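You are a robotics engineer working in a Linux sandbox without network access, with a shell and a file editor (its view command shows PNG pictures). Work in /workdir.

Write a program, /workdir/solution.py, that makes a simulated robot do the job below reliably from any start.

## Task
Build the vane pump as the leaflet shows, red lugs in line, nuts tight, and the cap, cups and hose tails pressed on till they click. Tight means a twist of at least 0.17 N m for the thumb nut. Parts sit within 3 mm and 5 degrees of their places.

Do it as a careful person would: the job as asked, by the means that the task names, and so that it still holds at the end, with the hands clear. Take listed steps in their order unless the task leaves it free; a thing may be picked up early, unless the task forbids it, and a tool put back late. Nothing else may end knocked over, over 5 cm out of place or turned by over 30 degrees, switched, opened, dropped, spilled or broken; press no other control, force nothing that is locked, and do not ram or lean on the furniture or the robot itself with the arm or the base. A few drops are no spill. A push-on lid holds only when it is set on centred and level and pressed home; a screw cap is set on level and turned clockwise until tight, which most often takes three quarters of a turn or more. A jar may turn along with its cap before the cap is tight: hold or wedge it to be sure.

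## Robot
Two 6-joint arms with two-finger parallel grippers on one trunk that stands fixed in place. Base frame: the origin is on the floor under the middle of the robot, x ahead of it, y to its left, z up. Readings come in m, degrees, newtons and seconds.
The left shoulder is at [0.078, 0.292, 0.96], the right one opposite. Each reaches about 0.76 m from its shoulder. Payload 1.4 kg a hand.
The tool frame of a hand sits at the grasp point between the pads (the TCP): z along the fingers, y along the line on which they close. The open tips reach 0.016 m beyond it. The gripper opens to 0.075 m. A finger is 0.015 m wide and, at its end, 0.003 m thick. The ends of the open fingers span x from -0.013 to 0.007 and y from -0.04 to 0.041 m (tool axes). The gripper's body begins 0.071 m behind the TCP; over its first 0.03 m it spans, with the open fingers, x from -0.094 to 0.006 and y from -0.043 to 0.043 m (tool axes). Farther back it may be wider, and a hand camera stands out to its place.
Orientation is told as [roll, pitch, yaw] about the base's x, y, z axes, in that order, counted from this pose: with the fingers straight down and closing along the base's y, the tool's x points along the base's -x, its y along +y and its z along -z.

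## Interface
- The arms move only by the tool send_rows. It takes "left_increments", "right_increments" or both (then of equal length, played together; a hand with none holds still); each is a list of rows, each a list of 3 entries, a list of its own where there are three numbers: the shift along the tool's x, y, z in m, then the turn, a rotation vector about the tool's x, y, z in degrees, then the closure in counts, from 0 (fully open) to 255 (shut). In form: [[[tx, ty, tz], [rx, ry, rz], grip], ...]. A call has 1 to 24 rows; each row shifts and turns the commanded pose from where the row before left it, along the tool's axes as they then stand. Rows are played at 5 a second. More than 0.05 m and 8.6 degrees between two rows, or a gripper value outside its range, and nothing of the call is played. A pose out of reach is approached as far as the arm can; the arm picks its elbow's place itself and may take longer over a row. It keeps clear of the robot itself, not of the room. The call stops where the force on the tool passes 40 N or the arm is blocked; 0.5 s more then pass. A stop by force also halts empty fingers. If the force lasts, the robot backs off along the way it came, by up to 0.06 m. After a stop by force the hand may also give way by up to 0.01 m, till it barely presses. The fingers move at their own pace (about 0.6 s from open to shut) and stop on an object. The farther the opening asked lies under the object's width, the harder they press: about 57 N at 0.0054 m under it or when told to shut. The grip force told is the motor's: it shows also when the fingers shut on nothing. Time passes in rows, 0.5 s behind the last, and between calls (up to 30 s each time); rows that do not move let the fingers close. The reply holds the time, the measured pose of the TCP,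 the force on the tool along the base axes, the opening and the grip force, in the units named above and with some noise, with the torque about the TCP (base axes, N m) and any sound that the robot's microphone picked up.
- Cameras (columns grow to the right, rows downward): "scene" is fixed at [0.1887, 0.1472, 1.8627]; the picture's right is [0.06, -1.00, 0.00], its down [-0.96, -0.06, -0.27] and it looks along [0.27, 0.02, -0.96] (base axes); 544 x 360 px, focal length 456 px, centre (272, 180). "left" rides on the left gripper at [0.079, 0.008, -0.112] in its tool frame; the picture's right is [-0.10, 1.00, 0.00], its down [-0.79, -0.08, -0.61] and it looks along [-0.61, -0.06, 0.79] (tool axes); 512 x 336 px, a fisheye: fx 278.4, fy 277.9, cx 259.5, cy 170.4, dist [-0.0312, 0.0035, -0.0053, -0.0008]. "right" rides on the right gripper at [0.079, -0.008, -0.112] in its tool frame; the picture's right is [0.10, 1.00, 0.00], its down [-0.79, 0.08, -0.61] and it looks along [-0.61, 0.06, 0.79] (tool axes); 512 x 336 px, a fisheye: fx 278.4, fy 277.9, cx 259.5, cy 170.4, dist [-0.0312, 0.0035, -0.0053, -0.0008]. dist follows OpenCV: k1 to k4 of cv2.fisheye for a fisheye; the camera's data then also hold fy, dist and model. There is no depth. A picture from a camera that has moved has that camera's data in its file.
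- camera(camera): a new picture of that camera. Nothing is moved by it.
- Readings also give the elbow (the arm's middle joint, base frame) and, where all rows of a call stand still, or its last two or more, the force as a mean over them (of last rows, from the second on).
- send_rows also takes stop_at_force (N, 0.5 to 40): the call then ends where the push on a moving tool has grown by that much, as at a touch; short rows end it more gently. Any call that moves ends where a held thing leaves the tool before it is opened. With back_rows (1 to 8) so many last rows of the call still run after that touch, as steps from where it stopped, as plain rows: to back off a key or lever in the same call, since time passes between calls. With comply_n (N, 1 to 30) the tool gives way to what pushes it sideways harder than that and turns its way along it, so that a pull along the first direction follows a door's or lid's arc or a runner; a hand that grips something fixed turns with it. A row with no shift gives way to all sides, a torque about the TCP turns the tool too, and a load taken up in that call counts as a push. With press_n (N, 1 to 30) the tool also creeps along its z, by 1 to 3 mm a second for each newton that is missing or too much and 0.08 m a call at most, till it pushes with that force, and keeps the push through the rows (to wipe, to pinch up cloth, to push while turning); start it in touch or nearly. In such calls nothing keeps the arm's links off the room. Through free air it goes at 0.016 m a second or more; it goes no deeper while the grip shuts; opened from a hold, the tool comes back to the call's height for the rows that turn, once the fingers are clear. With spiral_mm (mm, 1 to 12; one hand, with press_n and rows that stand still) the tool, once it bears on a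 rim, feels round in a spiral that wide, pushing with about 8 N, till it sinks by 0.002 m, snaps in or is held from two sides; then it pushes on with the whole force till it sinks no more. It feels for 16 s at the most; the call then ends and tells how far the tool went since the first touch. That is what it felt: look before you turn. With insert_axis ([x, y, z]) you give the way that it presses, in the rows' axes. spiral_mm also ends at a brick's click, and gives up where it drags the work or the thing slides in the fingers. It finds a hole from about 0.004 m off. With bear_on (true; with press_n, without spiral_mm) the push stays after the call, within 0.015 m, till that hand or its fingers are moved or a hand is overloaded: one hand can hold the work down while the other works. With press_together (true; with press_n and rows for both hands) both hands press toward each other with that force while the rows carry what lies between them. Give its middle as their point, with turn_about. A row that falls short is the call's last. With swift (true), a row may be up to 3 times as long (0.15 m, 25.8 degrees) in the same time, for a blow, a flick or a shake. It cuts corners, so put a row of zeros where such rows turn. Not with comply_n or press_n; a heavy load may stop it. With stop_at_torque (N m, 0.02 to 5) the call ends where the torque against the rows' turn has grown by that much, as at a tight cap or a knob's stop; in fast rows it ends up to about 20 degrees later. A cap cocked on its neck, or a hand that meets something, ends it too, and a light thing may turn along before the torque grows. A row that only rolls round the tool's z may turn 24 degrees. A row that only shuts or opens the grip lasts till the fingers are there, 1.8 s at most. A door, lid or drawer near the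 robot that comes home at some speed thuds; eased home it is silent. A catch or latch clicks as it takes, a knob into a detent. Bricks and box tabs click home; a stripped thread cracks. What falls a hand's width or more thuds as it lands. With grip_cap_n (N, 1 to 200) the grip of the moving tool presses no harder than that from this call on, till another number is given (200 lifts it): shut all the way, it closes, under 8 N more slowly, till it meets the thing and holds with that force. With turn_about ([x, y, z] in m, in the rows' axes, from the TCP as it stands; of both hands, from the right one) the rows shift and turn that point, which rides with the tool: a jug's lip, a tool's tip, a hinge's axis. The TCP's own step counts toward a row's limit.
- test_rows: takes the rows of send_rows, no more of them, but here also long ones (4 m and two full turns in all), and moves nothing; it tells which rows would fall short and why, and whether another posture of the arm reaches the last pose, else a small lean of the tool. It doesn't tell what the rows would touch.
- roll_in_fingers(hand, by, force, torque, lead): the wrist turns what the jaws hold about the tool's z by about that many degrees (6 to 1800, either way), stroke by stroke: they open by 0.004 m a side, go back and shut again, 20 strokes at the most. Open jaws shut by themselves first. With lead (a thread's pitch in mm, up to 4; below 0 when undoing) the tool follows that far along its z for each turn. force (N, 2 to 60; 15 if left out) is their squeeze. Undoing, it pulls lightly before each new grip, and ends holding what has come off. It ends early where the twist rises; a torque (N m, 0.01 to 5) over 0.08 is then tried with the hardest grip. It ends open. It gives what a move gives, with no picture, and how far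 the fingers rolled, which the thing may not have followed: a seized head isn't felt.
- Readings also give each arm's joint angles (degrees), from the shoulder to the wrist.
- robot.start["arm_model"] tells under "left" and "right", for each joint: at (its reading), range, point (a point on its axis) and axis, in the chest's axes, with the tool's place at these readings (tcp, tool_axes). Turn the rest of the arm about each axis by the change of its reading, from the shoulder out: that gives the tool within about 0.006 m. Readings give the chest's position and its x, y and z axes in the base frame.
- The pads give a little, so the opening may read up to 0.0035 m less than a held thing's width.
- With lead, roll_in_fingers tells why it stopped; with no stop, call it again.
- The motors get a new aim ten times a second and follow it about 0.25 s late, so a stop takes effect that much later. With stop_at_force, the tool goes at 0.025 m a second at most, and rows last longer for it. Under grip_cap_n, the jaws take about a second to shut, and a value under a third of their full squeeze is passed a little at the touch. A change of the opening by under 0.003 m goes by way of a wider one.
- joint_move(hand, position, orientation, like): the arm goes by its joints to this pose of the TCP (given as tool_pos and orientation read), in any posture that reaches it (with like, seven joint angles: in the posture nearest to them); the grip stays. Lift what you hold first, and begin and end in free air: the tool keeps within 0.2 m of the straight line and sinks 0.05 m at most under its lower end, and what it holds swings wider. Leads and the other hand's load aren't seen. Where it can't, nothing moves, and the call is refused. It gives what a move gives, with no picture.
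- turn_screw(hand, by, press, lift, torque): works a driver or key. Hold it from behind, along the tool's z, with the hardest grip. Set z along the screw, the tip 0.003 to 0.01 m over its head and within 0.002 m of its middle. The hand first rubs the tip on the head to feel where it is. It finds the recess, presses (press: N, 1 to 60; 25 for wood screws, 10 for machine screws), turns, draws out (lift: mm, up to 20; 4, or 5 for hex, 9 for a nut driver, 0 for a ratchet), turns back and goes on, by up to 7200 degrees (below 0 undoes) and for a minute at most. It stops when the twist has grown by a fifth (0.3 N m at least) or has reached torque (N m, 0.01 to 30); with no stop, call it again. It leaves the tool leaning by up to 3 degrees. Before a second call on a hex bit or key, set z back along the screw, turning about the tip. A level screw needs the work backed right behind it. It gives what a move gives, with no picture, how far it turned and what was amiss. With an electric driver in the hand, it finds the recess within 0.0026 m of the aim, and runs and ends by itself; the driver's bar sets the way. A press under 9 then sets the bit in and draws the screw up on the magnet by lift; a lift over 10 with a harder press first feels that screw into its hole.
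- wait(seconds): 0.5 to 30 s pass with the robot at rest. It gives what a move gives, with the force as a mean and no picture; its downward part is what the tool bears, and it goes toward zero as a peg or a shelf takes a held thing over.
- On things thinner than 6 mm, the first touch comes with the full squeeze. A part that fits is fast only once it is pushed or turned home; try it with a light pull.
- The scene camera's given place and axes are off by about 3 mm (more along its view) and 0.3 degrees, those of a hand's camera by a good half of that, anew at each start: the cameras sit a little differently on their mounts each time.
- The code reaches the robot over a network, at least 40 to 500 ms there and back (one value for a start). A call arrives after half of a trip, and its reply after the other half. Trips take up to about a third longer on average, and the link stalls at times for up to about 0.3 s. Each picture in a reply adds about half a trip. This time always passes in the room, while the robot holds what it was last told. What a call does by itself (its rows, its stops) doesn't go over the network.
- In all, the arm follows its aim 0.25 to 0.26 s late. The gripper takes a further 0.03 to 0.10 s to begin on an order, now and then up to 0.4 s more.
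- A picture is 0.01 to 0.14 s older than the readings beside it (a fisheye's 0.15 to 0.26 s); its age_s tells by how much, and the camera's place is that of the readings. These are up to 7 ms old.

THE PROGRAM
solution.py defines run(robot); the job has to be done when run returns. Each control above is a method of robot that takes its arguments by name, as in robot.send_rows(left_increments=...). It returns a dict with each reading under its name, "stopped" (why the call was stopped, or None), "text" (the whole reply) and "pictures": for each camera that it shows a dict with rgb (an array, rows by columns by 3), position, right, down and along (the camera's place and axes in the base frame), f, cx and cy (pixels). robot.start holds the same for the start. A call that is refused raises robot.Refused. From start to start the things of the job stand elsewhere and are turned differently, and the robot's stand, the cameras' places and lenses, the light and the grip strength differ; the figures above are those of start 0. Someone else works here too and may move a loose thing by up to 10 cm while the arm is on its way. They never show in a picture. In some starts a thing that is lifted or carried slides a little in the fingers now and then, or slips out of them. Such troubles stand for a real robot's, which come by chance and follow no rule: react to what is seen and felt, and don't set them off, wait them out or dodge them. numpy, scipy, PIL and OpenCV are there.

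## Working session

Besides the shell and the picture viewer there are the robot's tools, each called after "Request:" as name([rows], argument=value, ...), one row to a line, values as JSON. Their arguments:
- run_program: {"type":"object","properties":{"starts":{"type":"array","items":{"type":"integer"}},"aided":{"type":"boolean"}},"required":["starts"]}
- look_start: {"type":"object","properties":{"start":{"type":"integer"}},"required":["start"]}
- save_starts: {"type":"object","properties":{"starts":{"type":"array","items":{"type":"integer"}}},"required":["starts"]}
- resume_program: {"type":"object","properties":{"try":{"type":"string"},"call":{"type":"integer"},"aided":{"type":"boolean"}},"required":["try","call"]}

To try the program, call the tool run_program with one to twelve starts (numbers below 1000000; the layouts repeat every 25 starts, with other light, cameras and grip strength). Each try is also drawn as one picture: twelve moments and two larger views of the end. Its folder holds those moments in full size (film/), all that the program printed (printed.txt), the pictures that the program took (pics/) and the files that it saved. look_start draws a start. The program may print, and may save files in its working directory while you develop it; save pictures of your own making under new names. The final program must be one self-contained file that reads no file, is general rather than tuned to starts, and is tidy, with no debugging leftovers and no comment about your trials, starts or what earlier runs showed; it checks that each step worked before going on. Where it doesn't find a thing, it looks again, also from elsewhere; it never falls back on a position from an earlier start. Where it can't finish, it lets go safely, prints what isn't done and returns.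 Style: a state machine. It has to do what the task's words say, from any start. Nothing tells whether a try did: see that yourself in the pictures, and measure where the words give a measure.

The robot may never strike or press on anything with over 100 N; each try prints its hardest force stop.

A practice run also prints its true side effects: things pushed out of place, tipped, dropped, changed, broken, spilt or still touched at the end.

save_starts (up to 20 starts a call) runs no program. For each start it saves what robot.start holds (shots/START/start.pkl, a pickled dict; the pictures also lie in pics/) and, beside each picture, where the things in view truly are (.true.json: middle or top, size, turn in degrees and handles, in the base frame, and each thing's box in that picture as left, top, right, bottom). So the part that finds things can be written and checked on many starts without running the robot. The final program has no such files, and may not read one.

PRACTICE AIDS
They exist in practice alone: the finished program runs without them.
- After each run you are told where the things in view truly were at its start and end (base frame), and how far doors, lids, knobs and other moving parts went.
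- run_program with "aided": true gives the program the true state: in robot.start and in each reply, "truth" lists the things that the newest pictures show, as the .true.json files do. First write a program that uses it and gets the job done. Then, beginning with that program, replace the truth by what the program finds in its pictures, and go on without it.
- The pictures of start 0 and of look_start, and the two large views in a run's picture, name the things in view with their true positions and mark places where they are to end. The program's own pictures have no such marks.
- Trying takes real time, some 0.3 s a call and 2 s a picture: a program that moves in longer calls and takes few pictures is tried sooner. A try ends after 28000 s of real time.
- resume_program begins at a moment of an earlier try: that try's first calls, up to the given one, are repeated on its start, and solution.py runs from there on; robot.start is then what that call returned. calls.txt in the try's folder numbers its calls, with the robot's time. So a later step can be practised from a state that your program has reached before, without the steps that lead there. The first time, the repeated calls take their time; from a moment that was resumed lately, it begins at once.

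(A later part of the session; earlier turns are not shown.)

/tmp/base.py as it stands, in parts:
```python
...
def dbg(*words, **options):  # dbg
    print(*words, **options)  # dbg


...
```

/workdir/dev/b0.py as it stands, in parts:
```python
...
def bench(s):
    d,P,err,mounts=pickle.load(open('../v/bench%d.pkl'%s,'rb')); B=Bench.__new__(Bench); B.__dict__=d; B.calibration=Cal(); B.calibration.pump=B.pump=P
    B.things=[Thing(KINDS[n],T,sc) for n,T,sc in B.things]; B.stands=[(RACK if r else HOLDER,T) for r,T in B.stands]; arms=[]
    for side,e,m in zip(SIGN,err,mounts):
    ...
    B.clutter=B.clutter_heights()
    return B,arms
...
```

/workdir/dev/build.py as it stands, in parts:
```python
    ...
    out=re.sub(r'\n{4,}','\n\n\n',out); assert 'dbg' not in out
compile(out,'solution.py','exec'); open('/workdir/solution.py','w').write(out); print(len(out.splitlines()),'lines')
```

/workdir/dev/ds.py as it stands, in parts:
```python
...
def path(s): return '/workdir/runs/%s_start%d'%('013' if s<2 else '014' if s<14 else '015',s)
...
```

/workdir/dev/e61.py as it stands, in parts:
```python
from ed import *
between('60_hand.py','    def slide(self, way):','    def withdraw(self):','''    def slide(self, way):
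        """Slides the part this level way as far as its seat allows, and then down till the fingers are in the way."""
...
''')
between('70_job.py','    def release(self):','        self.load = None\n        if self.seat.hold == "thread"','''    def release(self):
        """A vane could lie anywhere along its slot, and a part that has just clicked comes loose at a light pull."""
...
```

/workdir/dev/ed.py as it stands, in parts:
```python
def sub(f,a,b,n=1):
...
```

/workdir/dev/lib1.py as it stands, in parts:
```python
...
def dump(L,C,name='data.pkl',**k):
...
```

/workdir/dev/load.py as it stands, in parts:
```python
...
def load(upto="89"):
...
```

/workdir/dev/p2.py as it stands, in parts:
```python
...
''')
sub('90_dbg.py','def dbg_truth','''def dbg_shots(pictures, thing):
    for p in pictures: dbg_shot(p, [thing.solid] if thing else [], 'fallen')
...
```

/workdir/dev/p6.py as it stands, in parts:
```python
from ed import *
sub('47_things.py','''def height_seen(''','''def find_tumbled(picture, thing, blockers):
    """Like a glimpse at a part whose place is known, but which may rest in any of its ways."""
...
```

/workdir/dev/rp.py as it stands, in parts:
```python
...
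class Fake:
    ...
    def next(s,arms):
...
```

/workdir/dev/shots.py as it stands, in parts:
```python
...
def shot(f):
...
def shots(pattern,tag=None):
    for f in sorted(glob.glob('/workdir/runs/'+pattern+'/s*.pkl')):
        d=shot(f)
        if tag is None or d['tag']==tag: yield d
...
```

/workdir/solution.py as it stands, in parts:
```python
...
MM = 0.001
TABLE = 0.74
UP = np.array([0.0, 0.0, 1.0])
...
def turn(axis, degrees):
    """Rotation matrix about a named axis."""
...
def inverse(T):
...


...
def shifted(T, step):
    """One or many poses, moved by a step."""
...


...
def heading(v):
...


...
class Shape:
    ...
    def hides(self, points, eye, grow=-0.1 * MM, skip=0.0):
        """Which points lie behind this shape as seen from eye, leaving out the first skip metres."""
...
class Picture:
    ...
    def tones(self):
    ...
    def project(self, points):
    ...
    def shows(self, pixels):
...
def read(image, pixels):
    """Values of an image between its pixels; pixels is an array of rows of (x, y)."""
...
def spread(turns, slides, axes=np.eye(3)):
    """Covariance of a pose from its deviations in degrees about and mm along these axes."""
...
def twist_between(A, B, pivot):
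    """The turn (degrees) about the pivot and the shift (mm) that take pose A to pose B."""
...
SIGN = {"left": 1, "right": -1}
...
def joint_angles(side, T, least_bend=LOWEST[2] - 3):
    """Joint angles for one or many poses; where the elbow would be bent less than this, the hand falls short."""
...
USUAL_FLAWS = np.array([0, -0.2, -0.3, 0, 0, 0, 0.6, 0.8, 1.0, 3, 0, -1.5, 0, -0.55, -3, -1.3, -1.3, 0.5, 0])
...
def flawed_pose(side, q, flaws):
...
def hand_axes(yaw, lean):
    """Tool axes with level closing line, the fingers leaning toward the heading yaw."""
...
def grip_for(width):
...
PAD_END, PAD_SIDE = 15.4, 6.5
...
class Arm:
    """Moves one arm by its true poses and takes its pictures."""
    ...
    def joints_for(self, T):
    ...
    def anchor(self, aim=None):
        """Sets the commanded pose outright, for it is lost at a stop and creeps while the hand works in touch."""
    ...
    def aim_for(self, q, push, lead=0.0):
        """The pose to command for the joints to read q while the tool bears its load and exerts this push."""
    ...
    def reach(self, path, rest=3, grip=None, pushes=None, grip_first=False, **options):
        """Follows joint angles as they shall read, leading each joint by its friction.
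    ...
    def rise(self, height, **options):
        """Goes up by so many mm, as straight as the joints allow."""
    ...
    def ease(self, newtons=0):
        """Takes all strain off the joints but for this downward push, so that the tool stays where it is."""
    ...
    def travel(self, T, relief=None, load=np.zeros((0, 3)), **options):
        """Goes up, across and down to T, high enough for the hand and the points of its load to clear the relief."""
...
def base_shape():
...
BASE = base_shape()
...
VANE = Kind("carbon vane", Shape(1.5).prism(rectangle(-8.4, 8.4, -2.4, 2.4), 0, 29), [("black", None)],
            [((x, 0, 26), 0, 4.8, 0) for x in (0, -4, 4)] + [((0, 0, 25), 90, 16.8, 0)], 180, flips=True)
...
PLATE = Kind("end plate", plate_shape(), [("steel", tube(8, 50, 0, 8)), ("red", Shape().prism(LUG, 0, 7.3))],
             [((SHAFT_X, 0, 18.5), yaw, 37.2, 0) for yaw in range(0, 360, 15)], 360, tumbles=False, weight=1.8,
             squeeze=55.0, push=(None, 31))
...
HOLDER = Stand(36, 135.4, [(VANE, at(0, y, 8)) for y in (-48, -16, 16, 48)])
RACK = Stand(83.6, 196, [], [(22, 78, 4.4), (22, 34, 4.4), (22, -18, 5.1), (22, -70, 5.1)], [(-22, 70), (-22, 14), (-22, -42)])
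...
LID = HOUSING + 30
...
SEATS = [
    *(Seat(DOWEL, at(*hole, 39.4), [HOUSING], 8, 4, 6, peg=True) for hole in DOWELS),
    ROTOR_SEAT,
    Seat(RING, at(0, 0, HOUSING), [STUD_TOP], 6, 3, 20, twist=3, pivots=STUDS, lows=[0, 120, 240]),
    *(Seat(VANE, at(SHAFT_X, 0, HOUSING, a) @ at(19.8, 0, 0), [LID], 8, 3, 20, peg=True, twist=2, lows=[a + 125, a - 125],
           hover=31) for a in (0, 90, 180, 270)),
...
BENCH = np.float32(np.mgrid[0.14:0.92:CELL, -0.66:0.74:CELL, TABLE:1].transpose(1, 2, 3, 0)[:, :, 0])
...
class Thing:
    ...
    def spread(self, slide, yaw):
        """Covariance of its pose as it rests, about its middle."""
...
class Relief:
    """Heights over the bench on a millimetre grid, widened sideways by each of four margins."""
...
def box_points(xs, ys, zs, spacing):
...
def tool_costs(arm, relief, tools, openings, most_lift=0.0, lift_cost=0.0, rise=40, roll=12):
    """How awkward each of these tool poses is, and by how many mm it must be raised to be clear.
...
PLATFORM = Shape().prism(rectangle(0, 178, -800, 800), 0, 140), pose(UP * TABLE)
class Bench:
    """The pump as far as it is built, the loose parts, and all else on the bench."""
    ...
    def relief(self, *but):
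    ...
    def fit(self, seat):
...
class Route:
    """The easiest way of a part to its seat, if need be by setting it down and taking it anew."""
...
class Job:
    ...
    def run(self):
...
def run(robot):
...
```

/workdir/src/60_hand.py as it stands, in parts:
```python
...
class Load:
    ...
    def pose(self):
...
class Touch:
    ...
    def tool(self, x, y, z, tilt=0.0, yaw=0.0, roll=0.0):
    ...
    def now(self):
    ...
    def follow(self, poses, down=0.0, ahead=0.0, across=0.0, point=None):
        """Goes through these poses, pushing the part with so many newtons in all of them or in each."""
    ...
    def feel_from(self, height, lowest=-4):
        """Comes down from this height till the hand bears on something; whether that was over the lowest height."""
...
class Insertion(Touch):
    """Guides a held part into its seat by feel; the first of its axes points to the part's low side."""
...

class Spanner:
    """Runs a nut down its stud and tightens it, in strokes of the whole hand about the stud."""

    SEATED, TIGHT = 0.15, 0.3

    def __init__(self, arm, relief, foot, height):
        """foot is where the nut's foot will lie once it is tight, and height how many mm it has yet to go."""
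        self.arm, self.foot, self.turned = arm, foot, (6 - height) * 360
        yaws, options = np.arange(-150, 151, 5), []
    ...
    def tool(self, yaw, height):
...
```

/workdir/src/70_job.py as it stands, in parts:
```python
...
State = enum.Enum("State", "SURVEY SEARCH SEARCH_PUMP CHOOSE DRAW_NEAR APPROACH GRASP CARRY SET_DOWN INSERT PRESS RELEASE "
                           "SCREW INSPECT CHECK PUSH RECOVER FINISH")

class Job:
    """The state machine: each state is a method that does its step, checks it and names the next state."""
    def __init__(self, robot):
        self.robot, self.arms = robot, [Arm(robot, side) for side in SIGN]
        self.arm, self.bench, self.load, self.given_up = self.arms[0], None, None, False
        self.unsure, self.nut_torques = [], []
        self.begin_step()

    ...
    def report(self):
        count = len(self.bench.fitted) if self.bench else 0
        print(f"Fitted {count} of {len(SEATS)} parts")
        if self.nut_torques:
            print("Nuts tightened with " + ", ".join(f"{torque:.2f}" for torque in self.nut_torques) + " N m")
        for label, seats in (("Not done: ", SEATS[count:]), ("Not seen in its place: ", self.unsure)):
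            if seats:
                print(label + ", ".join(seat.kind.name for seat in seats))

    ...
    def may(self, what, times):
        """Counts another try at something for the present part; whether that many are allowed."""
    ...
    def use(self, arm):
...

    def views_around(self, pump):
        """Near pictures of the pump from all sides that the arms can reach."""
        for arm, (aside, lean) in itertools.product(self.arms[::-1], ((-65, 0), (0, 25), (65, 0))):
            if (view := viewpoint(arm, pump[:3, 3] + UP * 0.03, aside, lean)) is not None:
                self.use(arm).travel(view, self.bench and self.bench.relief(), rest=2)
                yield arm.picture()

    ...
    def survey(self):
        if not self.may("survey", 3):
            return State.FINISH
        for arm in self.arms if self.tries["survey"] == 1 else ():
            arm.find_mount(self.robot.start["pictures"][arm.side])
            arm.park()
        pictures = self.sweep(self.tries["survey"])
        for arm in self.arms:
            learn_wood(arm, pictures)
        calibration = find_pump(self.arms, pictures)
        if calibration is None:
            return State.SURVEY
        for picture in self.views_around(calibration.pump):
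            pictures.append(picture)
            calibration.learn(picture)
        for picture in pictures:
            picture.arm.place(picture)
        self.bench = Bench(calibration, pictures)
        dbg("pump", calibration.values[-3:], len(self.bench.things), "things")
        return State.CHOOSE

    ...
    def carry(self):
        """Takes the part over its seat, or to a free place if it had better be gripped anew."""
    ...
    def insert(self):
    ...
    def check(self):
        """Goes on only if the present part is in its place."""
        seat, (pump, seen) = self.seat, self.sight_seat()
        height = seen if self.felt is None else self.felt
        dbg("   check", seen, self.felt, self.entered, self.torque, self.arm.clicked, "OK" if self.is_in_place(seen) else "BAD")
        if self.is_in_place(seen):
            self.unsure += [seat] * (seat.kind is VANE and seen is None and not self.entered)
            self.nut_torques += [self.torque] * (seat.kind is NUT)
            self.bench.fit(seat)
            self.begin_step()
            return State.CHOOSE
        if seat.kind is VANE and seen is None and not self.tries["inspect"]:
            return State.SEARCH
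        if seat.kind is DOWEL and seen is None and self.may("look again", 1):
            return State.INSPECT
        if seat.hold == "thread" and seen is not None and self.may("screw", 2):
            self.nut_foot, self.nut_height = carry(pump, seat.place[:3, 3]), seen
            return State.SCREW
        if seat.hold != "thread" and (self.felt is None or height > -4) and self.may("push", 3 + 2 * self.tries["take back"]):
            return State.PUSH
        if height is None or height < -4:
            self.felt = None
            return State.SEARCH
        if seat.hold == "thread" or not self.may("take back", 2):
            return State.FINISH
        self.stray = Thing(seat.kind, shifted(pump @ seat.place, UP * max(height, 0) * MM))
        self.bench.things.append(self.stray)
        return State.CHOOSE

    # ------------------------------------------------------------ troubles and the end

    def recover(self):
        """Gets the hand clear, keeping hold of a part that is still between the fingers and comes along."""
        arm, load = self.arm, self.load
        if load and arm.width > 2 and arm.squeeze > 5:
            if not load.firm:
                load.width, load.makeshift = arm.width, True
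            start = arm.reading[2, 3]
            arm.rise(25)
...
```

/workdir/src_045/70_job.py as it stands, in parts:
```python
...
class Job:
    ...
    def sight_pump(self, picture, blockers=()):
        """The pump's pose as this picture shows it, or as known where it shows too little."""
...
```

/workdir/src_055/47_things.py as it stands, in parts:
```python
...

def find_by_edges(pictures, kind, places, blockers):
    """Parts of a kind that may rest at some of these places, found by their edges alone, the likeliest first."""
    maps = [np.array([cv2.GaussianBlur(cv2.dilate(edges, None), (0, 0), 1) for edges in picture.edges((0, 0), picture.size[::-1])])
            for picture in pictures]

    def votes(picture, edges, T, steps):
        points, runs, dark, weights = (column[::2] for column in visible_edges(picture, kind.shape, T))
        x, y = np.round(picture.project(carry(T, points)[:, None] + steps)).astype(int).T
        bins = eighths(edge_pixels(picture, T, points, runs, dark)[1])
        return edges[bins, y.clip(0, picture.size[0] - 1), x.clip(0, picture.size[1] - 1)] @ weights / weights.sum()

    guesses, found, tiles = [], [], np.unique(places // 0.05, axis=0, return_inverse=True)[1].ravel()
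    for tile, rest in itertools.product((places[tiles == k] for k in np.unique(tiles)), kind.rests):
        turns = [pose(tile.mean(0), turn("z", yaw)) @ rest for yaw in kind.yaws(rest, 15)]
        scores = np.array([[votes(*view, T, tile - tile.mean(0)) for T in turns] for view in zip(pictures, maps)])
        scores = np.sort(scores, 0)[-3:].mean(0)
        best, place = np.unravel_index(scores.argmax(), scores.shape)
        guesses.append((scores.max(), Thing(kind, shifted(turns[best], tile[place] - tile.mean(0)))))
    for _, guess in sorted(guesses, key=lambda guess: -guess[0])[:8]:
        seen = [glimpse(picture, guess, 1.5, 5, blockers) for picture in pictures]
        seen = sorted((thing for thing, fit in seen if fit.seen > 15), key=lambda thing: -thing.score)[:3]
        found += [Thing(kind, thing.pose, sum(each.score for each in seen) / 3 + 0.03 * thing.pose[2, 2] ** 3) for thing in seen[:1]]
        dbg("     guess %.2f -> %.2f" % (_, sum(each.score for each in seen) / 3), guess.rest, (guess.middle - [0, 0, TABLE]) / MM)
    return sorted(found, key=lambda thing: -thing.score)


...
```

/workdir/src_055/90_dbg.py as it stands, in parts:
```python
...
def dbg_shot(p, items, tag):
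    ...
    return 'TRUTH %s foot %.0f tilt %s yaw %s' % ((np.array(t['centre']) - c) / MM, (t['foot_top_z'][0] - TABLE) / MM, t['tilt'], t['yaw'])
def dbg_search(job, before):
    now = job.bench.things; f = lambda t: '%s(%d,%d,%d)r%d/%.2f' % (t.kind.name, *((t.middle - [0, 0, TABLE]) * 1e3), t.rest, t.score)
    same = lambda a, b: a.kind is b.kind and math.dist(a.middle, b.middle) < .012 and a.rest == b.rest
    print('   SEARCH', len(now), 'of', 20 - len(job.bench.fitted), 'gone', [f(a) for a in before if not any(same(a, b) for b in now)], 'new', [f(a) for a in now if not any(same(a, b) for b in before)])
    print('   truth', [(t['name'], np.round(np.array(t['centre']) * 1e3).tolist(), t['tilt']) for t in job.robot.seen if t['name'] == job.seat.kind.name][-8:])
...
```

View /workdir/v/a.png

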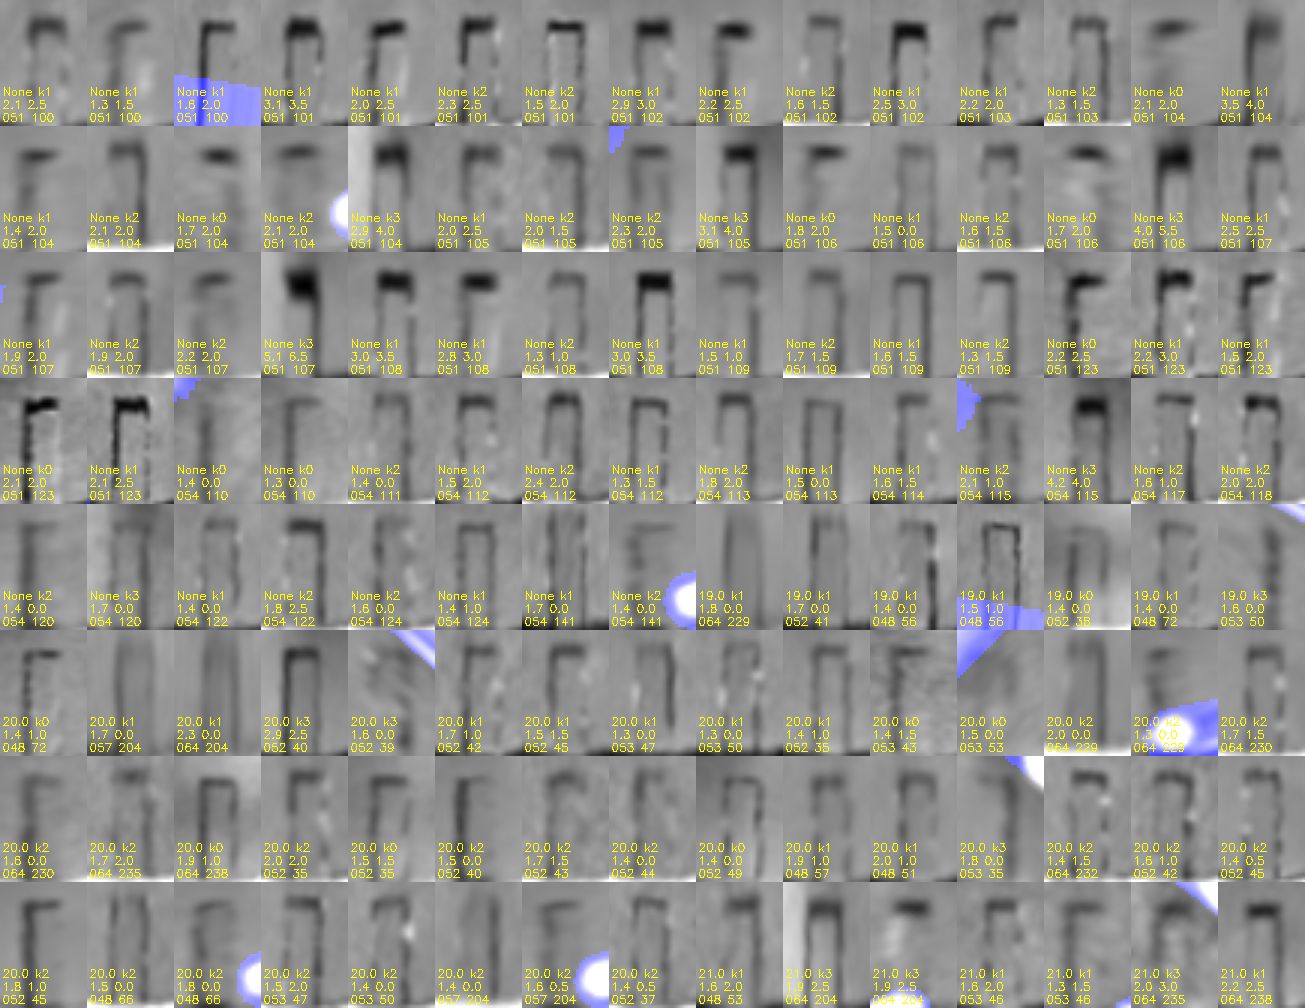

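```bash
cd /workdir && grep -n "views_around" src/*.py && python - <<'E'
import sys; sys.path.insert(0,'dev')
from ed import *
sub('47_things.py','''def find_by_edges(''','''def gap_seen(picture, pump, seat):
    """How many mm of a vane's slot show dark at its inner end, or None where that is hidden."""
    along, across = np.mgrid[-10:3:0.25, -7:7.1:0.5]
    points = carry(seat.place, np.stack([along, across, np.full_like(along, 29.5)], -1) * MM)
    pixels, eye = picture.project(carry(pump, points)), carry(inverse(pump), picture.eye[:3, 3])
    shown = picture.shows(pixels) & ~BASE.hides(points.reshape(-1, 3), eye, MM, 2 * MM).reshape(along.shape)
    beside, middle = shown & (np.abs(across) > 4), np.abs(across[0]) <= 1
    if not shown[(np.abs(along + 6) <= 3) & (np.abs(across) <= 2)].all() or beside.sum() < 60:
        return None
    light = read(picture.tones[..., 0], pixels)
    return 0.25 * np.sum((light[:, middle].mean(1) < 0.65 * np.median(light[beside])) & shown[:, middle].all(1))


def find_by_edges(''')
sub('60_hand.py','''class Spanner:''','''class Nudge(Touch):
    """Draws a vane inward with a corner of the closed fingertips, which reaches down to it in its slot."""

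    TIPS = box_points((-PAD_SIDE, PAD_SIDE), (-2.5, 2.5), (PAD_END - 3, PAD_END), 0.3)

    @classmethod
    def easiest(cls, arms, relief, vane, gap):
        """The best nudge of a vane that lies gap mm outside this pose, or None."""
        edge, inward, tools, widths = carry(vane, np.array([gap + 7, 0, 29]) * MM), -vane[:3, 0], [], []
        for yaw, lean, roll in itertools.product(range(-180, 180, 15), range(25, 56, 10), range(-90, 91, 15)):
            R = hand_axes(yaw, lean) @ turn("z", roll)
            x, y, z = vane[:3, :3].T @ R @ cls.TIPS.T
            sunk = z < z.min() + 1.2
            corner = np.array([x[sunk].max(), (y[sunk].min() + y[sunk].max()) / 2, z.min()])
            tools.append(pose(edge - vane[:3, :3] @ corner * MM, R))
            widths.append(np.ptp(y[sunk]))
        tools, widths = np.array(tools)[np.less(widths, 4)], np.array(widths)[np.less(widths, 4)]
        costs = np.array([np.max([tool_costs(arm, relief, shifted(tools, (5 * UP + far * inward) * MM), 0, rise=25, roll=60)[0]
                                  for far in (2, gap)], 0) + 3 * widths for arm in arms])
        k, best = np.unravel_index(costs.argmin(), costs.shape)
        dbg("   nudge", arms[k].side, "%.1f width %.1f" % (costs.min(), widths[best]), arms[k].joints_for(tools[best]).round(), tools[best][:3, 2], tools[best][:3, 1])
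        return cls(arms[k], tools[best], edge, inward) if np.isfinite(costs.min()) else None

    def draw(self, far, newtons):
        """The corner weaves from side to side, so as to find the slot."""
        if self.feel_from(7, -7):
            (x, y, z), sides = self.now[:3], [2, 2, 0, -2, -2, 0] + [1, 1, -1, -1] * 3 + [0]
            dbg("   landed", self.now, self.arm.force)
            ways = np.r_[np.zeros(6), np.linspace(1, far + 4, 13)]
            self.follow([(way, side, z - 1) for way, side in zip(ways, sides)], newtons, 0.5 * newtons * (ways > 0),
                        0.25 * newtons * np.array(sides))
            dbg("   drawn", self.now, self.arm.force)
            self.arm.ease()


class Spanner:''')
sub('70_job.py','''"SCREW INSPECT CHECK PUSH RECOVER FINISH")''','''"SCREW INSPECT CHECK PUSH SIGHT_VANES NUDGE RECOVER FINISH")''')
sub('70_job.py','''        self.unsure, self.nut_torques = [], []
''','''        self.unsure, self.outliers, self.nut_torques = [], [], []
''')
sub('70_job.py','''("Not seen in its place: ", self.unsure)):''','''("Not seen in its place: ", self.outliers)):''')
sub('70_job.py','''self.unsure, self.outliers, self.nut_torques = [], [], []''','''self.outliers, self.nut_torques = [], []''')
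sub('70_job.py','''            self.unsure += [seat] * (seat.kind is VANE and seen is None and not self.entered)
''','''            self.outliers += [seat] * (seat.kind is VANE)
''')
sub('70_job.py','''    def views_around(self, pump):
        """Near pictures of the pump from all sides that the arms can reach."""''','''    def views_around(self, pump, height=30):
        """Near pictures of the pump, at about this height in mm, from all sides that the arms can reach."""''')
sub('70_job.py','''pump[:3, 3] + UP * 0.03, aside''','''pump[:3, 3] + UP * height * MM, aside''')
sub('70_job.py','''            return State.FINISH
        self.route = Route(self.arms, self.bench, self.seat, self.failed, self.missed)
''','''            return State.FINISH
        if self.seat.kind is PLATE and self.outliers and self.may("sight vanes", 3):
            return State.SIGHT_VANES
        self.route = Route(self.arms, self.bench, self.seat, self.failed, self.missed)
''')
sub('70_job.py','''    # ------------------------------------------------------------ troubles and the end
''','''    def sight_vanes(self):
        """A vane may have bounced outward as it dropped; each counts as an outlier till it is seen at its slot's inner end."""
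        for picture in self.views_around(self.bench.pump, LID):
            pump = self.bench.sight_pump([picture])
            gaps = {seat: gap for seat in self.outliers if pump is not None and (gap := gap_seen(picture, pump, seat)) is not None}
            dbg_shot(picture, [], "vanes")
            dbg("   gaps", {SEATS.index(seat): gap for seat, gap in gaps.items()}, dbg_vanes(self))
            self.outliers = [seat for seat in self.outliers if gaps.get(seat, np.inf) > 3]
            for seat in self.outliers:
                if seat in gaps and self.may(seat, 4):
                    self.outlier = seat, min(gaps[seat], 8)
                    return State.NUDGE
            if not self.outliers:
                break
        return State.CHOOSE

    def nudge(self):
        (seat, gap), known, relief = self.outlier, self.bench.pump, self.bench.relief()
        nudge = Nudge.easiest(self.arms, relief, known @ seat.place, gap)
        if nudge:
            self.use(nudge.arm).travel(nudge.tool(0, 0, 28), relief, opening=0)
            picture = self.arm.picture()
            dbg_shot(picture, [], "nudge")
            if (pump := self.bench.sight_pump([picture])) is not None and self.bench.pump is known:
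                nudge.seated = pump @ inverse(known) @ nudge.seated
                nudge.draw(gap, 2 + self.tries[seat])
                self.arm.rise(40)
        return State.SIGHT_VANES

    # ------------------------------------------------------------ troubles and the end
''')
sub('90_dbg.py','''def dbg_search(''','''def dbg_vanes(job):
    T = job.robot.truth; rot = [t for t in T if t['name'] == 'slotted rotor']
    R = [(np.array(t['centre']) - rot[0]['centre']) * 1e3 for t in T if t['name'] == 'carbon vane' and rot]
    return 'TRUE ' + str(sorted((4 + round(heading(r) / 90) % 4, round(math.hypot(*r[:2])), round(r[2])) for r in R if math.hypot(*r[:2]) < 40))
def dbg_search(''')
E
cat > dev/x7.py <<'E'

# experiment: vanes slid outward on purpose; job pickled before the vane check; stop at the plate
def _slide(self, way, _old=Insertion.slide): _old(self, -way)
Insertion.slide = _slide
_TABLE = {('seat', k): s for k, s in enumerate(SEATS)} | {('kind', s.kind.name): s.kind for s in SEATS} | {('stand', 0): RACK, ('stand', 1): HOLDER}
class _P(pickle.Pickler):
    def persistent_id(self, o):
        if isinstance(o, Tap): return ('robot', 0)
        if isinstance(o, (Seat, Kind, Stand)): return next(k for k, v in _TABLE.items() if v is o)
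class _U(pickle.Unpickler):
    def persistent_load(self, k): return _TABLE[k]
def _choose(self, _old=Job.choose):
    if len(self.bench.fitted) == 8:
        if not self.tries['sight vanes']:
            self.route = self.way = self.pick = self.tow = None
            _P(open('job.pk', 'wb')).dump(self); print('PICKLED at call', self.robot.n)
        if not self.outliers or self.tries['sight vanes'] >= 3: return None
    return _old(self)
Job.choose = _choose
E
python dev/build.py && cat dev/x7.py >> solution.py && cd dev && cat > vd.py <<'E'
from shots import *
import time
class R: 
    start=pickle.load(open(sorted(glob.glob('/workdir/shots/*/start.pkl'))[0],'rb'))
import sol; sol.dbg=print
arms=[Arm(R,s) for s in SIGN]
for xy in ((.55,-.055),(.55,.095),(.45,-.055),(.45,.095),(.5,0)):
    P=pose([*xy,TABLE]); relief=Relief([(BASE,P)]+[(s.kind.shape,P@s.place) for s in SEATS[:8]]+[PLATFORM],np.zeros(BENCH.shape[:2],np.uint8))
    for k,g in ((4,8),(4,4),(5,4.5),(7,4.5)):
        t=time.time(); print(xy,k,g,end=''); Nudge.easiest(arms,relief,P@SEATS[k].place,g)
print(time.time()-t)
E
python vd.py
```

```text
src/70_job.py:87:    def views_around(self, pump):
src/70_job.py:125:        for picture in self.views_around(calibration.pump):
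src/70_job.py:147:        pictures = list(self.views_around(self.bench.pump))
2785 lines
(0.55, -0.055) 4 8   nudge right 8.9 width 2.1 [ 18.  53.  68.  31.  54. -62.] [ 0.2  0.7 -0.7] [-1.   0.1 -0.2]
(0.55, -0.055) 4 4   nudge right 8.9 width 2.1 [ 19.  52.  69.  30.  54. -62.] [ 0.2  0.7 -0.7] [-1.   0.1 -0.2]
(0.55, -0.055) 5 4.5   nudge right 8.5 width 2.4 [ 31.  47.  76.  26. 107.  56.] [ 0.6  0.  -0.8] [0.4 0.9 0.3]
(0.55, -0.055) 7 4.5   nudge right 8.2 width 2.4 [ 30.  45.  78.  25. 106.  -5.] [ 0.6  0.  -0.8] [-0.4  0.9 -0.3]
(0.55, 0.095) 4 8   nudge left 9.0 width 2.1 [ 14.  51.  71.  32.  52. -67.] [ 0.2 -0.7 -0.7] [1.  0.1 0.2]
(0.55, 0.095) 4 4   nudge left 9.0 width 2.1 [ 14.  50.  73.  31.  52. -67.] [ 0.2 -0.7 -0.7] [1.  0.1 0.2]
(0.55, 0.095) 5 4.5   nudge left 8.2 width 2.4 [ 26.  41.  86.  20. 104.  -8.] [ 0.6  0.  -0.8] [0.4 0.9 0.3]
(0.55, 0.095) 7 4.5   nudge left 8.4 width 2.4 [ 27.  42.  84.  21. 105.  52.] [ 0.6  0.  -0.8] [-0.4  0.9 -0.3]
(0.45, -0.055) 4 8   nudge left 8.5 width 2.1 [ 35.  42.  88.  12.  63. -45.] [ 0.2 -0.7 -0.7] [1.  0.1 0.2]
(0.45, -0.055) 4 4   nudge left 8.5 width 2.1 [ 36.  41.  90.  11.  63. -45.] [ 0.2 -0.7 -0.7] [1.  0.1 0.2]
(0.45, -0.055) 5 4.5   nudge left 8.4 width 2.4 [ 48.  45.  79.  31. 115.  12.] [ 0.6  0.  -0.8] [0.4 0.9 0.3]
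(0.45, -0.055) 7 4.5   nudge right 8.3 width 2.4 [ 37.  29. 106.  16. 110.   2.] [ 0.6  0.  -0.8] [-0.4  0.9 -0.3]
(0.45, 0.095) 4 8   nudge right 8.5 width 2.1 [ 39.  47.  80.  14.  65. -42.] [ 0.2  0.7 -0.7] [-1.   0.1 -0.2]
(0.45, 0.095) 4 4   nudge right 8.5 width 2.1 [ 39.  46.  81.  13.  65. -42.] [ 0.2  0.7 -0.7] [-1.   0.1 -0.2]
(0.45, 0.095) 5 4.5   nudge left 8.3 width 2.4 [ 32.  25. 113.  11. 108.  -3.] [ 0.6  0.  -0.8] [0.4 0.9 0.3]
(0.45, 0.095) 7 4.5   nudge right 8.5 width 2.4 [ 51.  52.  64.  39. 116.  15.] [ 0.6  0.  -0.8] [-0.4  0.9 -0.3]
(0.5, 0) 4 8   nudge left 8.7 width 2.1 [ 27.  46.  81.  19.  58. -53.] [ 0.2 -0.7 -0.7] [1.  0.1 0.2]
(0.5, 0) 4 4   nudge left 8.7 width 2.1 [ 27.  45.  82.  19.  58. -53.] [ 0.2 -0.7 -0.7] [1.  0.1 0.2]
(0.5, 0) 5 4.5   nudge left 8.3 width 2.4 [ 39.  44.  81.  26. 111.   4.] [ 0.6  0.  -0.8] [0.4 0.9 0.3]
(0.5, 0) 7 4.5   nudge right 8.3 width 2.4 [ 39.  44.  81.  26. 111.   4.] [ 0.6  0.  -0.8] [-0.4  0.9 -0.3]
0.1409306526184082
```

Request:
run_program(starts=[204,230], aided=true)

```text
start 204: the program ran to its end; ended at 814 s after 445 calls; force stops 0; side effects: none; picture: runs/065_start204/film.png
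truly, at the start (base frame, m): slotted rotor middle [0.355, 0.185, 0.755], turned -174.0 degrees; cylinder ring middle [0.639, 0.183, 0.755], turned -111.0 degrees; end plate middle [0.668, 0.337, 0.75], turned 171.0 degrees; carbon vane middle [0.466, 0.271, 0.763], turned 17.0 degrees; carbon vane middle [0.475, 0.241, 0.763], turned 17.0 degrees; carbon vane middle [0.485, 0.21, 0.763], turned 17.0 degrees; carbon vane middle [0.494, 0.18, 0.763], turned 17.0 degrees; dowel pin middle [0.429, -0.139, 0.754], turned 84.0 degrees; ball bearing middle [0.35, -0.341, 0.744], turned 58.0 degrees; felt filter middle [0.62, -0.394, 0.753], turned -137.0 degrees; felt filter middle [0.703, -0.12, 0.753], turned -61.0 degrees; thumb nut middle [0.365, -0.273, 0.752], turned -146.0 degrees; thumb nut middle [0.402, -0.186, 0.752], turned -33.0 degrees; thumb nut middle [0.705, -0.347, 0.752], turned 47.0 degrees; blue hose tail middle [0.498, -0.474, 0.75], turned 5.0 degrees; red hose tail middle [0.455, -0.461, 0.761], turned -93.0 degrees
truly, at the end (base frame, m): slotted rotor middle [0.547, -0.054, 0.807], turned 179.0 degrees; cylinder ring middle [0.547, -0.055, 0.807], turned -90.0 degrees; end plate middle [0.668, 0.337, 0.75], turned 171.0 degrees; ball bearing middle [0.35, -0.341, 0.744], turned 58.0 degrees; felt filter middle [0.62, -0.394, 0.753], turned -137.0 degrees; felt filter middle [0.703, -0.12, 0.753], turned -61.0 degrees; thumb nut middle [0.365, -0.273, 0.752], turned -146.0 degrees; thumb nut middle [0.402, -0.186, 0.752], turned -33.0 degrees; thumb nut middle [0.705, -0.347, 0.752], turned 47.0 degrees; blue hose tail middle [0.498, -0.474, 0.75], turned 5.0 degrees; red hose tail middle [0.455, -0.461, 0.761], turned -93.0 degrees;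 bearing cap middle [0.395, 0.007, 0.757], turned -143.0 degrees; filter cup middle [0.598, -0.258, 0.76], turned -33.0 degrees; filter cup middle [0.719, -0.43, 0.76], turned 146.0 degrees; knurled nut middle [0.447, 0.445, 0.75], turned -90.0 degrees; parts board middle [0.49, -0.328, 0.753], turned -85.0 degrees
fitted 8 calls 445 real 1134

start 230: the program ran to its end; ended at 730 s after 402 calls; force stops 0; side effects: none; picture: runs/065_start230/film.png
truly, at the start (base frame, m): slotted rotor middle [0.299, 0.064, 0.755], turned -105.0 degrees; cylinder ring middle [0.491, 0.142, 0.755], turned -99.0 degrees; end plate middle [0.595, 0.335, 0.75], turned -143.0 degrees; carbon vane middle [0.343, 0.32, 0.763], turned -22.0 degrees; carbon vane middle [0.331, 0.29, 0.763], turned -22.0 degrees; carbon vane middle [0.319, 0.26, 0.763], turned -22.0 degrees; carbon vane middle [0.307, 0.231, 0.763], turned -22.0 degrees; dowel pin middle [0.538, -0.015, 0.754], turned 62.0 degrees; ball bearing middle [0.271, -0.083, 0.744], turned -142.0 degrees; felt filter middle [0.703, -0.307, 0.753], turned -127.0 degrees; felt filter middle [0.463, -0.256, 0.753], turned 45.0 degrees; thumb nut middle [0.443, -0.453, 0.752], turned -176.0 degrees; thumb nut middle [0.587, -0.166, 0.752], turned 61.0 degrees; thumb nut middle [0.375, -0.379, 0.769], turned 37.0 degrees; blue hose tail middle [0.597, -0.25, 0.761], turned 99.0 degrees; red hose tail middle [0.536, -0.45, 0.761], turned 75.0 degrees
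truly, at the end (base frame, m): slotted rotor middle [0.447, -0.055, 0.807], turned -90.0 degrees; cylinder ring middle [0.447, -0.055, 0.807], turned -90.0 degrees; end plate middle [0.595, 0.335, 0.75], turned -143.0 degrees; ball bearing middle [0.271, -0.083, 0.744], turned -142.0 degrees; felt filter middle [0.703, -0.307, 0.753], turned -127.0 degrees; felt filter middle [0.463, -0.256, 0.753], turned 45.0 degrees; thumb nut middle [0.443, -0.453, 0.752], turned -176.0 degrees; thumb nut middle [0.587, -0.166, 0.752], turned 61.0 degrees; thumb nut middle [0.375, -0.379, 0.769], turned 37.0 degrees; blue hose tail middle [0.597, -0.25, 0.761], turned 99.0 degrees; red hose tail middle [0.536, -0.45, 0.761], turned 75.0 degrees; bearing cap middle [0.534, -0.239, 0.757], turned 71.0 degrees; filter cup middle [0.536, -0.322, 0.76], turned -48.0 degrees; filter cup middle [0.252, -0.18, 0.76], turned -128.0 degrees; knurled nut middle [0.347, 0.445, 0.75], turned -90.0 degrees; parts board middle [0.365, -0.303, 0.753], turned -78.0 degrees
fitted 8 calls 402 real 1045
```

```bash
cd /workdir; for d in runs/065_*; do echo == $d; awk '/PICKLED/{f=1} f' $d/log.txt | grep -v "settle\|shot\|  pump \|^#" | cut -c1-150; done
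```

```text
== runs/065_start204
    _P(open('job.pk', 'wb')).dump(self); print('PICKLED at call', self.robot.n)
    ~~~~~~~~~~~~~~~~~~~~~~~~~~~~~^^^^^^
_pickle.PicklingError: Can't pickle <class '<run_path>.Job'>: import of module '<run_path>' failed
CHOOSE was interrupted: Can't pickle <class '<run_path>.Job'>: import of module '<run_path>' failed
   SEARCH 12 of 12 gone ['thumb nut(699,-342,14)r0/0.59'] new ['thumb nut(714,-344,13)r1/0.46']
   truth [('end plate', [668.0, 337.0, 750.0], 0)]
Traceback (most recent call last):
  File "solution.py", line 2309, in run
    state = getattr(self, state.name.lower())()
  File "solution.py", line 2801, in _choose
    _P(open('job.pk', 'wb')).dump(self); print('PICKLED at call', self.robot.n)
    ~~~~~~~~~~~~~~~~~~~~~~~~~~~~~^^^^^^
_pickle.PicklingError: Can't pickle <class '<run_path>.Job'>: import of module '<run_path>' failed
CHOOSE was interrupted: Can't pickle <class '<run_path>.Job'>: import of module '<run_path>' failed
   SEARCH 12 of 12 gone ['thumb nut(714,-344,13)r1/0.46'] new ['thumb nut(701,-343,12)r0/0.75']
   truth [('end plate', [668.0, 337.0, 750.0], 0)]
Traceback (most recent call last):
  File "solution.py", line 2309, in run
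    state = getattr(self, state.name.lower())()
  File "solution.py", line 2801, in _choose
    _P(open('job.pk', 'wb')).dump(self); print('PICKLED at call', self.robot.n)
    ~~~~~~~~~~~~~~~~~~~~~~~~~~~~~^^^^^^
_pickle.PicklingError: Can't pickle <class '<run_path>.Job'>: import of module '<run_path>' failed
CHOOSE was interrupted: Can't pickle <class '<run_path>.Job'>: import of module '<run_path>' failed
   SEARCH 11 of 12 gone ['filter cup(716,-426,20)r0/0.67'] new []
   truth [('end plate', [668.0, 337.0, 750.0], 0)]
Traceback (most recent call last):
  File "solution.py", line 2309, in run
    state = getattr(self, state.name.lower())()
  File "solution.py", line 2801, in _choose
    _P(open('job.pk', 'wb')).dump(self); print('PICKLED at call', self.robot.n)
    ~~~~~~~~~~~~~~~~~~~~~~~~~~~~~^^^^^^
_pickle.PicklingError: Can't pickle <class '<run_path>.Job'>: import of module '<run_path>' failed
CHOOSE was interrupted: Can't pickle <class '<run_path>.Job'>: import of module '<run_path>' failed
   SEARCH 12 of 12 gone ['thumb nut(700,-343,13)r0/0.44'] new ['filter cup(716,-426,20)r0/0.65', 'thumb nut(702,-344,12)r2/0.41']
   truth [('end plate', [668.0, 337.0, 750.0], 0)]
Traceback (most recent call last):
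  File "solution.py", line 2309, in run
    state = getattr(self, state.name.lower())()
  File "solution.py", line 2801, in _choose
    _P(open('job.pk', 'wb')).dump(self); print('PICKLED at call', self.robot.n)
    ~~~~~~~~~~~~~~~~~~~~~~~~~~~~~^^^^^^
_pickle.PicklingError: Can't pickle <class '<run_path>.Job'>: import of module '<run_path>' failed
CHOOSE was interrupted: Can't pickle <class '<run_path>.Job'>: import of module '<run_path>' failed
   SEARCH 12 of 12 gone ['thumb nut(702,-344,12)r2/0.41'] new ['thumb nut(702,-343,12)r0/0.70']
   truth [('end plate', [668.0, 337.0, 750.0], 0)]
Traceback (most recent call last):
  File "solution.py", line 2309, in run
    state = getattr(self, state.name.lower())()
  File "solution.py", line 2801, in _choose
    _P(open('job.pk', 'wb')).dump(self); print('PICKLED at call', self.robot.n)
    ~~~~~~~~~~~~~~~~~~~~~~~~~~~~~^^^^^^
_pickle.PicklingError: Can't pickle <class '<run_path>.Job'>: import of module '<run_path>' failed
CHOOSE was interrupted: Can't pickle <class '<run_path>.Job'>: import of module '<run_path>' failed
   SEARCH 11 of 12 gone ['filter cup(717,-427,20)r0/0.65'] new []
   truth [('end plate', [668.0, 337.0, 750.0], 0)]
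Traceback (most recent call last):
  File "solution.py", line 2309, in run
    state = getattr(self, state.name.lower())()
  File "solution.py", line 2801, in _choose
    _P(open('job.pk', 'wb')).dump(self); print('PICKLED at call', self.robot.n)
    ~~~~~~~~~~~~~~~~~~~~~~~~~~~~~^^^^^^
_pickle.PicklingError: Can't pickle <class '<run_path>.Job'>: import of module '<run_path>' failed
CHOOSE was interrupted: Can't pickle <class '<run_path>.Job'>: import of module '<run_path>' failed
Fitted 8 of 20 parts
Not done: end plate, thumb nut, thumb nut, thumb nut, ball bearing, bearing cap, felt filter, felt filter, filter cup, filter cup, blue hose tail, red
Not seen in its place: carbon vane, carbon vane, carbon vane, carbon vane
real 1134
== runs/065_start230
    _P(open('job.pk', 'wb')).dump(self); print('PICKLED at call', self.robot.n)
    ~~~~~~~~~~~~~~~~~~~~~~~~~~~~~^^^^^^
_pickle.PicklingError: Can't pickle <class '<run_path>.Job'>: import of module '<run_path>' failed
CHOOSE was interrupted: Can't pickle <class '<run_path>.Job'>: import of module '<run_path>' failed
   SEARCH 12 of 12 gone [] new []
   truth [('end plate', [595.0, 335.0, 750.0], 0)]
Traceback (most recent call last):
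  File "solution.py", line 2309, in run
    state = getattr(self, state.name.lower())()
  File "solution.py", line 2801, in _choose
    _P(open('job.pk', 'wb')).dump(self); print('PICKLED at call', self.robot.n)
    ~~~~~~~~~~~~~~~~~~~~~~~~~~~~~^^^^^^
_pickle.PicklingError: Can't pickle <class '<run_path>.Job'>: import of module '<run_path>' failed
CHOOSE was interrupted: Can't pickle <class '<run_path>.Job'>: import of module '<run_path>' failed
   SEARCH 12 of 12 gone [] new []
   truth [('end plate', [595.0, 335.0, 750.0], 0)]
Traceback (most recent call last):
  File "solution.py", line 2309, in run
    state = getattr(self, state.name.lower())()
  File "solution.py", line 2801, in _choose
    _P(open('job.pk', 'wb')).dump(self); print('PICKLED at call', self.robot.n)
    ~~~~~~~~~~~~~~~~~~~~~~~~~~~~~^^^^^^
_pickle.PicklingError: Can't pickle <class '<run_path>.Job'>: import of module '<run_path>' failed
CHOOSE was interrupted: Can't pickle <class '<run_path>.Job'>: import of module '<run_path>' failed
   SEARCH 12 of 12 gone [] new []
   truth [('end plate', [595.0, 335.0, 750.0], 0)]
Traceback (most recent call last):
  File "solution.py", line 2309, in run
    state = getattr(self, state.name.lower())()
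  File "solution.py", line 2801, in _choose
    _P(open('job.pk', 'wb')).dump(self); print('PICKLED at call', self.robot.n)
    ~~~~~~~~~~~~~~~~~~~~~~~~~~~~~^^^^^^
_pickle.PicklingError: Can't pickle <class '<run_path>.Job'>: import of module '<run_path>' failed
CHOOSE was interrupted: Can't pickle <class '<run_path>.Job'>: import of module '<run_path>' failed
   SEARCH 12 of 12 gone [] new []
   truth [('end plate', [595.0, 335.0, 750.0], 0)]
Traceback (most recent call last):
  File "solution.py", line 2309, in run
    state = getattr(self, state.name.lower())()
  File "solution.py", line 2801, in _choose
    _P(open('job.pk', 'wb')).dump(self); print('PICKLED at call', self.robot.n)
    ~~~~~~~~~~~~~~~~~~~~~~~~~~~~~^^^^^^
_pickle.PicklingError: Can't pickle <class '<run_path>.Job'>: import of module '<run_path>' failed
CHOOSE was interrupted: Can't pickle <class '<run_path>.Job'>: import of module '<run_path>' failed
   SEARCH 11 of 12 gone ['filter cup(251,-181,18)r0/0.51'] new []
   truth [('end plate', [595.0, 335.0, 750.0], 0)]
Traceback (most recent call last):
  File "solution.py", line 2309, in run
    state = getattr(self, state.name.lower())()
  File "solution.py", line 2801, in _choose
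    _P(open('job.pk', 'wb')).dump(self); print('PICKLED at call', self.robot.n)
    ~~~~~~~~~~~~~~~~~~~~~~~~~~~~~^^^^^^
_pickle.PicklingError: Can't pickle <class '<run_path>.Job'>: import of module '<run_path>' failed
CHOOSE was interrupted: Can't pickle <class '<run_path>.Job'>: import of module '<run_path>' failed
   SEARCH 12 of 12 gone [] new ['filter cup(252,-181,19)r0/0.52']
   truth [('end plate', [595.0, 335.0, 750.0], 0)]
Traceback (most recent call last):
  File "solution.py", line 2309, in run
    state = getattr(self, state.name.lower())()
  File "solution.py", line 2801, in _choose
    _P(open('job.pk', 'wb')).dump(self); print('PICKLED at call', self.robot.n)
    ~~~~~~~~~~~~~~~~~~~~~~~~~~~~~^^^^^^
_pickle.PicklingError: Can't pickle <class '<run_path>.Job'>: import of module '<run_path>' failed
CHOOSE was interrupted: Can't pickle <class '<run_path>.Job'>: import of module '<run_path>' failed
Fitted 8 of 20 parts
Not done: end plate, thumb nut, thumb nut, thumb nut, ball bearing, bearing cap, felt filter, felt filter, filter cup, filter cup, blue hose tail, red
Not seen in its place: carbon vane, carbon vane, carbon vane, carbon vane
real 1045
```

```bash
cd /workdir && grep -n "def doubt" -A10 src/40_cal.py; for d in runs/065_*; do grep -B3 -m1 "Traceback" $d/log.txt | grep "^# "; done; cat > dev/ve.py <<'E'
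"""python ve.py RUNDIR : dev build + a run() that rebuilds the job at the vane check"""
from shots import *
from scipy.optimize import least_squares
import os
d='/workdir/runs/'+sys.argv[1]; cache=d+'/state.txt'
if not os.path.exists(cache):
    S=[shot(f) for f in sorted(glob.glob(d+'/s*.pkl'))]; st={}
    for side in SIGN:
        L=[s for s in S if s['side']==side]; Q=[joint_angles(side,s['p'].reading) for s in L]
        def res(e): return np.r_[np.concatenate([twist_between(flawed_pose(side,q,e),s['p'].tool,s['p'].tool[:3,3]) for q,s in zip(Q,L)]),0.001*(e-USUAL_FLAWS)]
        r=least_squares(res,USUAL_FLAWS); print(side,len(L),np.abs(r.fun).max()); p=L[-1]['p']
        st[side]=(r.x.tolist(),(inverse(p.tool)@p.eye).tolist(),p.wood.tolist())
    st['pump']=S[-1]['pump'].tolist(); open(cache,'w').write(repr(st))
os.system('python /workdir/dev/build.py')
open('/workdir/solution.py','a').write('''
STATE = %s
class _Cal:
    def doubt(self, picture): return spread([0.25] * 3, [0.8] * 3)
def _survey(self):
    for arm in self.arms:
        arm.errors, arm.mount, arm.wood = (np.array(x) for x in STATE[arm.side]); arm.wood = np.float32(arm.wood)
        arm.grip = int(grip_for(arm.width)); arm.anchor(arm.aim_for(arm.joints, np.zeros(6)))
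    self.arm = min(self.arms, key=lambda arm: -arm.reading[0, 3])
    b = self.bench = Bench.__new__(Bench)
    b.calibration, b.pump, b.fitted, b.things, b.stands, b.pump_shape = _Cal(), np.array(STATE['pump']), [], [], [], base_shape()
    b.clutter = np.zeros(BENCH.shape[:2], np.uint8)
    for seat in SEATS[:8]: b.fit(seat)
    self.outliers = SEATS[4:8]
    return State.SIGHT_VANES
Job.survey = _survey
Job.choose = Job.recover = lambda self: None
''' % open(cache).read())
E
cd dev && python ve.py 065_start230
```

```text
42:    def doubt(self, picture):
43-        """Covariance of the pump's pose about the camera, as this picture will show it."""
44-        rates, axes = self.linearised(picture.arm, picture.reading)[1], np.kron(np.eye(2), picture.eye[:3, :3])
45-        return axes @ rates @ self.covariance @ rates.T @ axes.T + spread([0.25] * 3, [1.0] * 3)
46-
47-    def add(self, picture, fit):
48-        axes = np.kron(np.eye(2), picture.eye[:3, :3])
49-        noise = axes.T @ np.linalg.inv(fit.information) @ axes * 4 + spread([0.07] * 3, [0.3] * 3)
50-        self.views.append({"arm": picture.arm, "reading": picture.reading, "weight": np.linalg.inv(noise),
51-                           "seen": inverse(picture.eye) @ fit.pose, "at": self.values + 99})
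52-        for _ in range(3):
# CHOOSE t 499.1 call 286 cpu 62 rss 199
# CHOOSE t 429.8 call 244 cpu 58 rss 204
2785 lines
left 34 0.0035150556474814946
right 10 0.0023737201968044384
```

```bash
cd /workdir && sed -i 's/spread(\[0.25\] \* 3, \[0.8\] \* 3)/spread([0.35] * 3, [1.3] * 3)/' dev/ve.py && cd dev && python ve.py 065_start230 && sed -n 243,246p ../runs/065_start230/calls.txt
```

```text
2785 lines
243 429.8 s send_rows
244 429.9 s camera
245 432.7 s send_rows
246 433.6 s joint_move
```

Request:
resume_program(try="065_start230", call=244, aided=true)

```text
start 230: the program ran to its end; ended at 703 s after 123 calls; force stops 0; side effects: none; picture: runs/066_start230/film.png
truly, at the start (base frame, m): slotted rotor middle [0.299, 0.064, 0.755], turned -105.0 degrees; cylinder ring middle [0.491, 0.142, 0.755], turned -99.0 degrees; end plate middle [0.595, 0.335, 0.75], turned -143.0 degrees; carbon vane middle [0.343, 0.32, 0.763], turned -22.0 degrees; carbon vane middle [0.331, 0.29, 0.763], turned -22.0 degrees; carbon vane middle [0.319, 0.26, 0.763], turned -22.0 degrees; carbon vane middle [0.307, 0.231, 0.763], turned -22.0 degrees; dowel pin middle [0.538, -0.015, 0.754], turned 62.0 degrees; ball bearing middle [0.271, -0.083, 0.744], turned -142.0 degrees; felt filter middle [0.703, -0.307, 0.753], turned -127.0 degrees; felt filter middle [0.463, -0.256, 0.753], turned 45.0 degrees; thumb nut middle [0.443, -0.453, 0.752], turned -176.0 degrees; thumb nut middle [0.587, -0.166, 0.752], turned 61.0 degrees; thumb nut middle [0.375, -0.379, 0.769], turned 37.0 degrees; blue hose tail middle [0.597, -0.25, 0.761], turned 99.0 degrees; red hose tail middle [0.536, -0.45, 0.761], turned 75.0 degrees
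truly, at the end (base frame, m): slotted rotor middle [0.447, -0.055, 0.807], turned -88.0 degrees; cylinder ring middle [0.447, -0.055, 0.807], turned -90.0 degrees; end plate middle [0.595, 0.335, 0.75], turned -143.0 degrees; carbon vane middle [0.446, -0.035, 0.807], turned -88.0 degrees; carbon vane middle [0.427, -0.055, 0.807], turned 2.0 degrees; carbon vane middle [0.447, -0.075, 0.807], turned -88.0 degrees; ball bearing middle [0.271, -0.083, 0.744], turned -142.0 degrees; felt filter middle [0.703, -0.307, 0.753], turned -127.0 degrees; felt filter middle [0.463, -0.256, 0.753], turned 45.0 degrees; thumb nut middle [0.443, -0.453, 0.752], turned -176.0 degrees; thumb nut middle [0.587, -0.166, 0.752], turned 61.0 degrees; thumb nut middle [0.375, -0.379, 0.769], turned 37.0 degrees; blue hose tail middle [0.597, -0.25, 0.761], turned 99.0 degrees; red hose tail middle [0.536, -0.45, 0.761], turned 75.0 degrees; bearing cap middle [0.534, -0.239, 0.757], turned 71.0 degrees; filter cup middle [0.536, -0.322, 0.76], turned -48.0 degrees
fitted 8 calls 123 real 360
```

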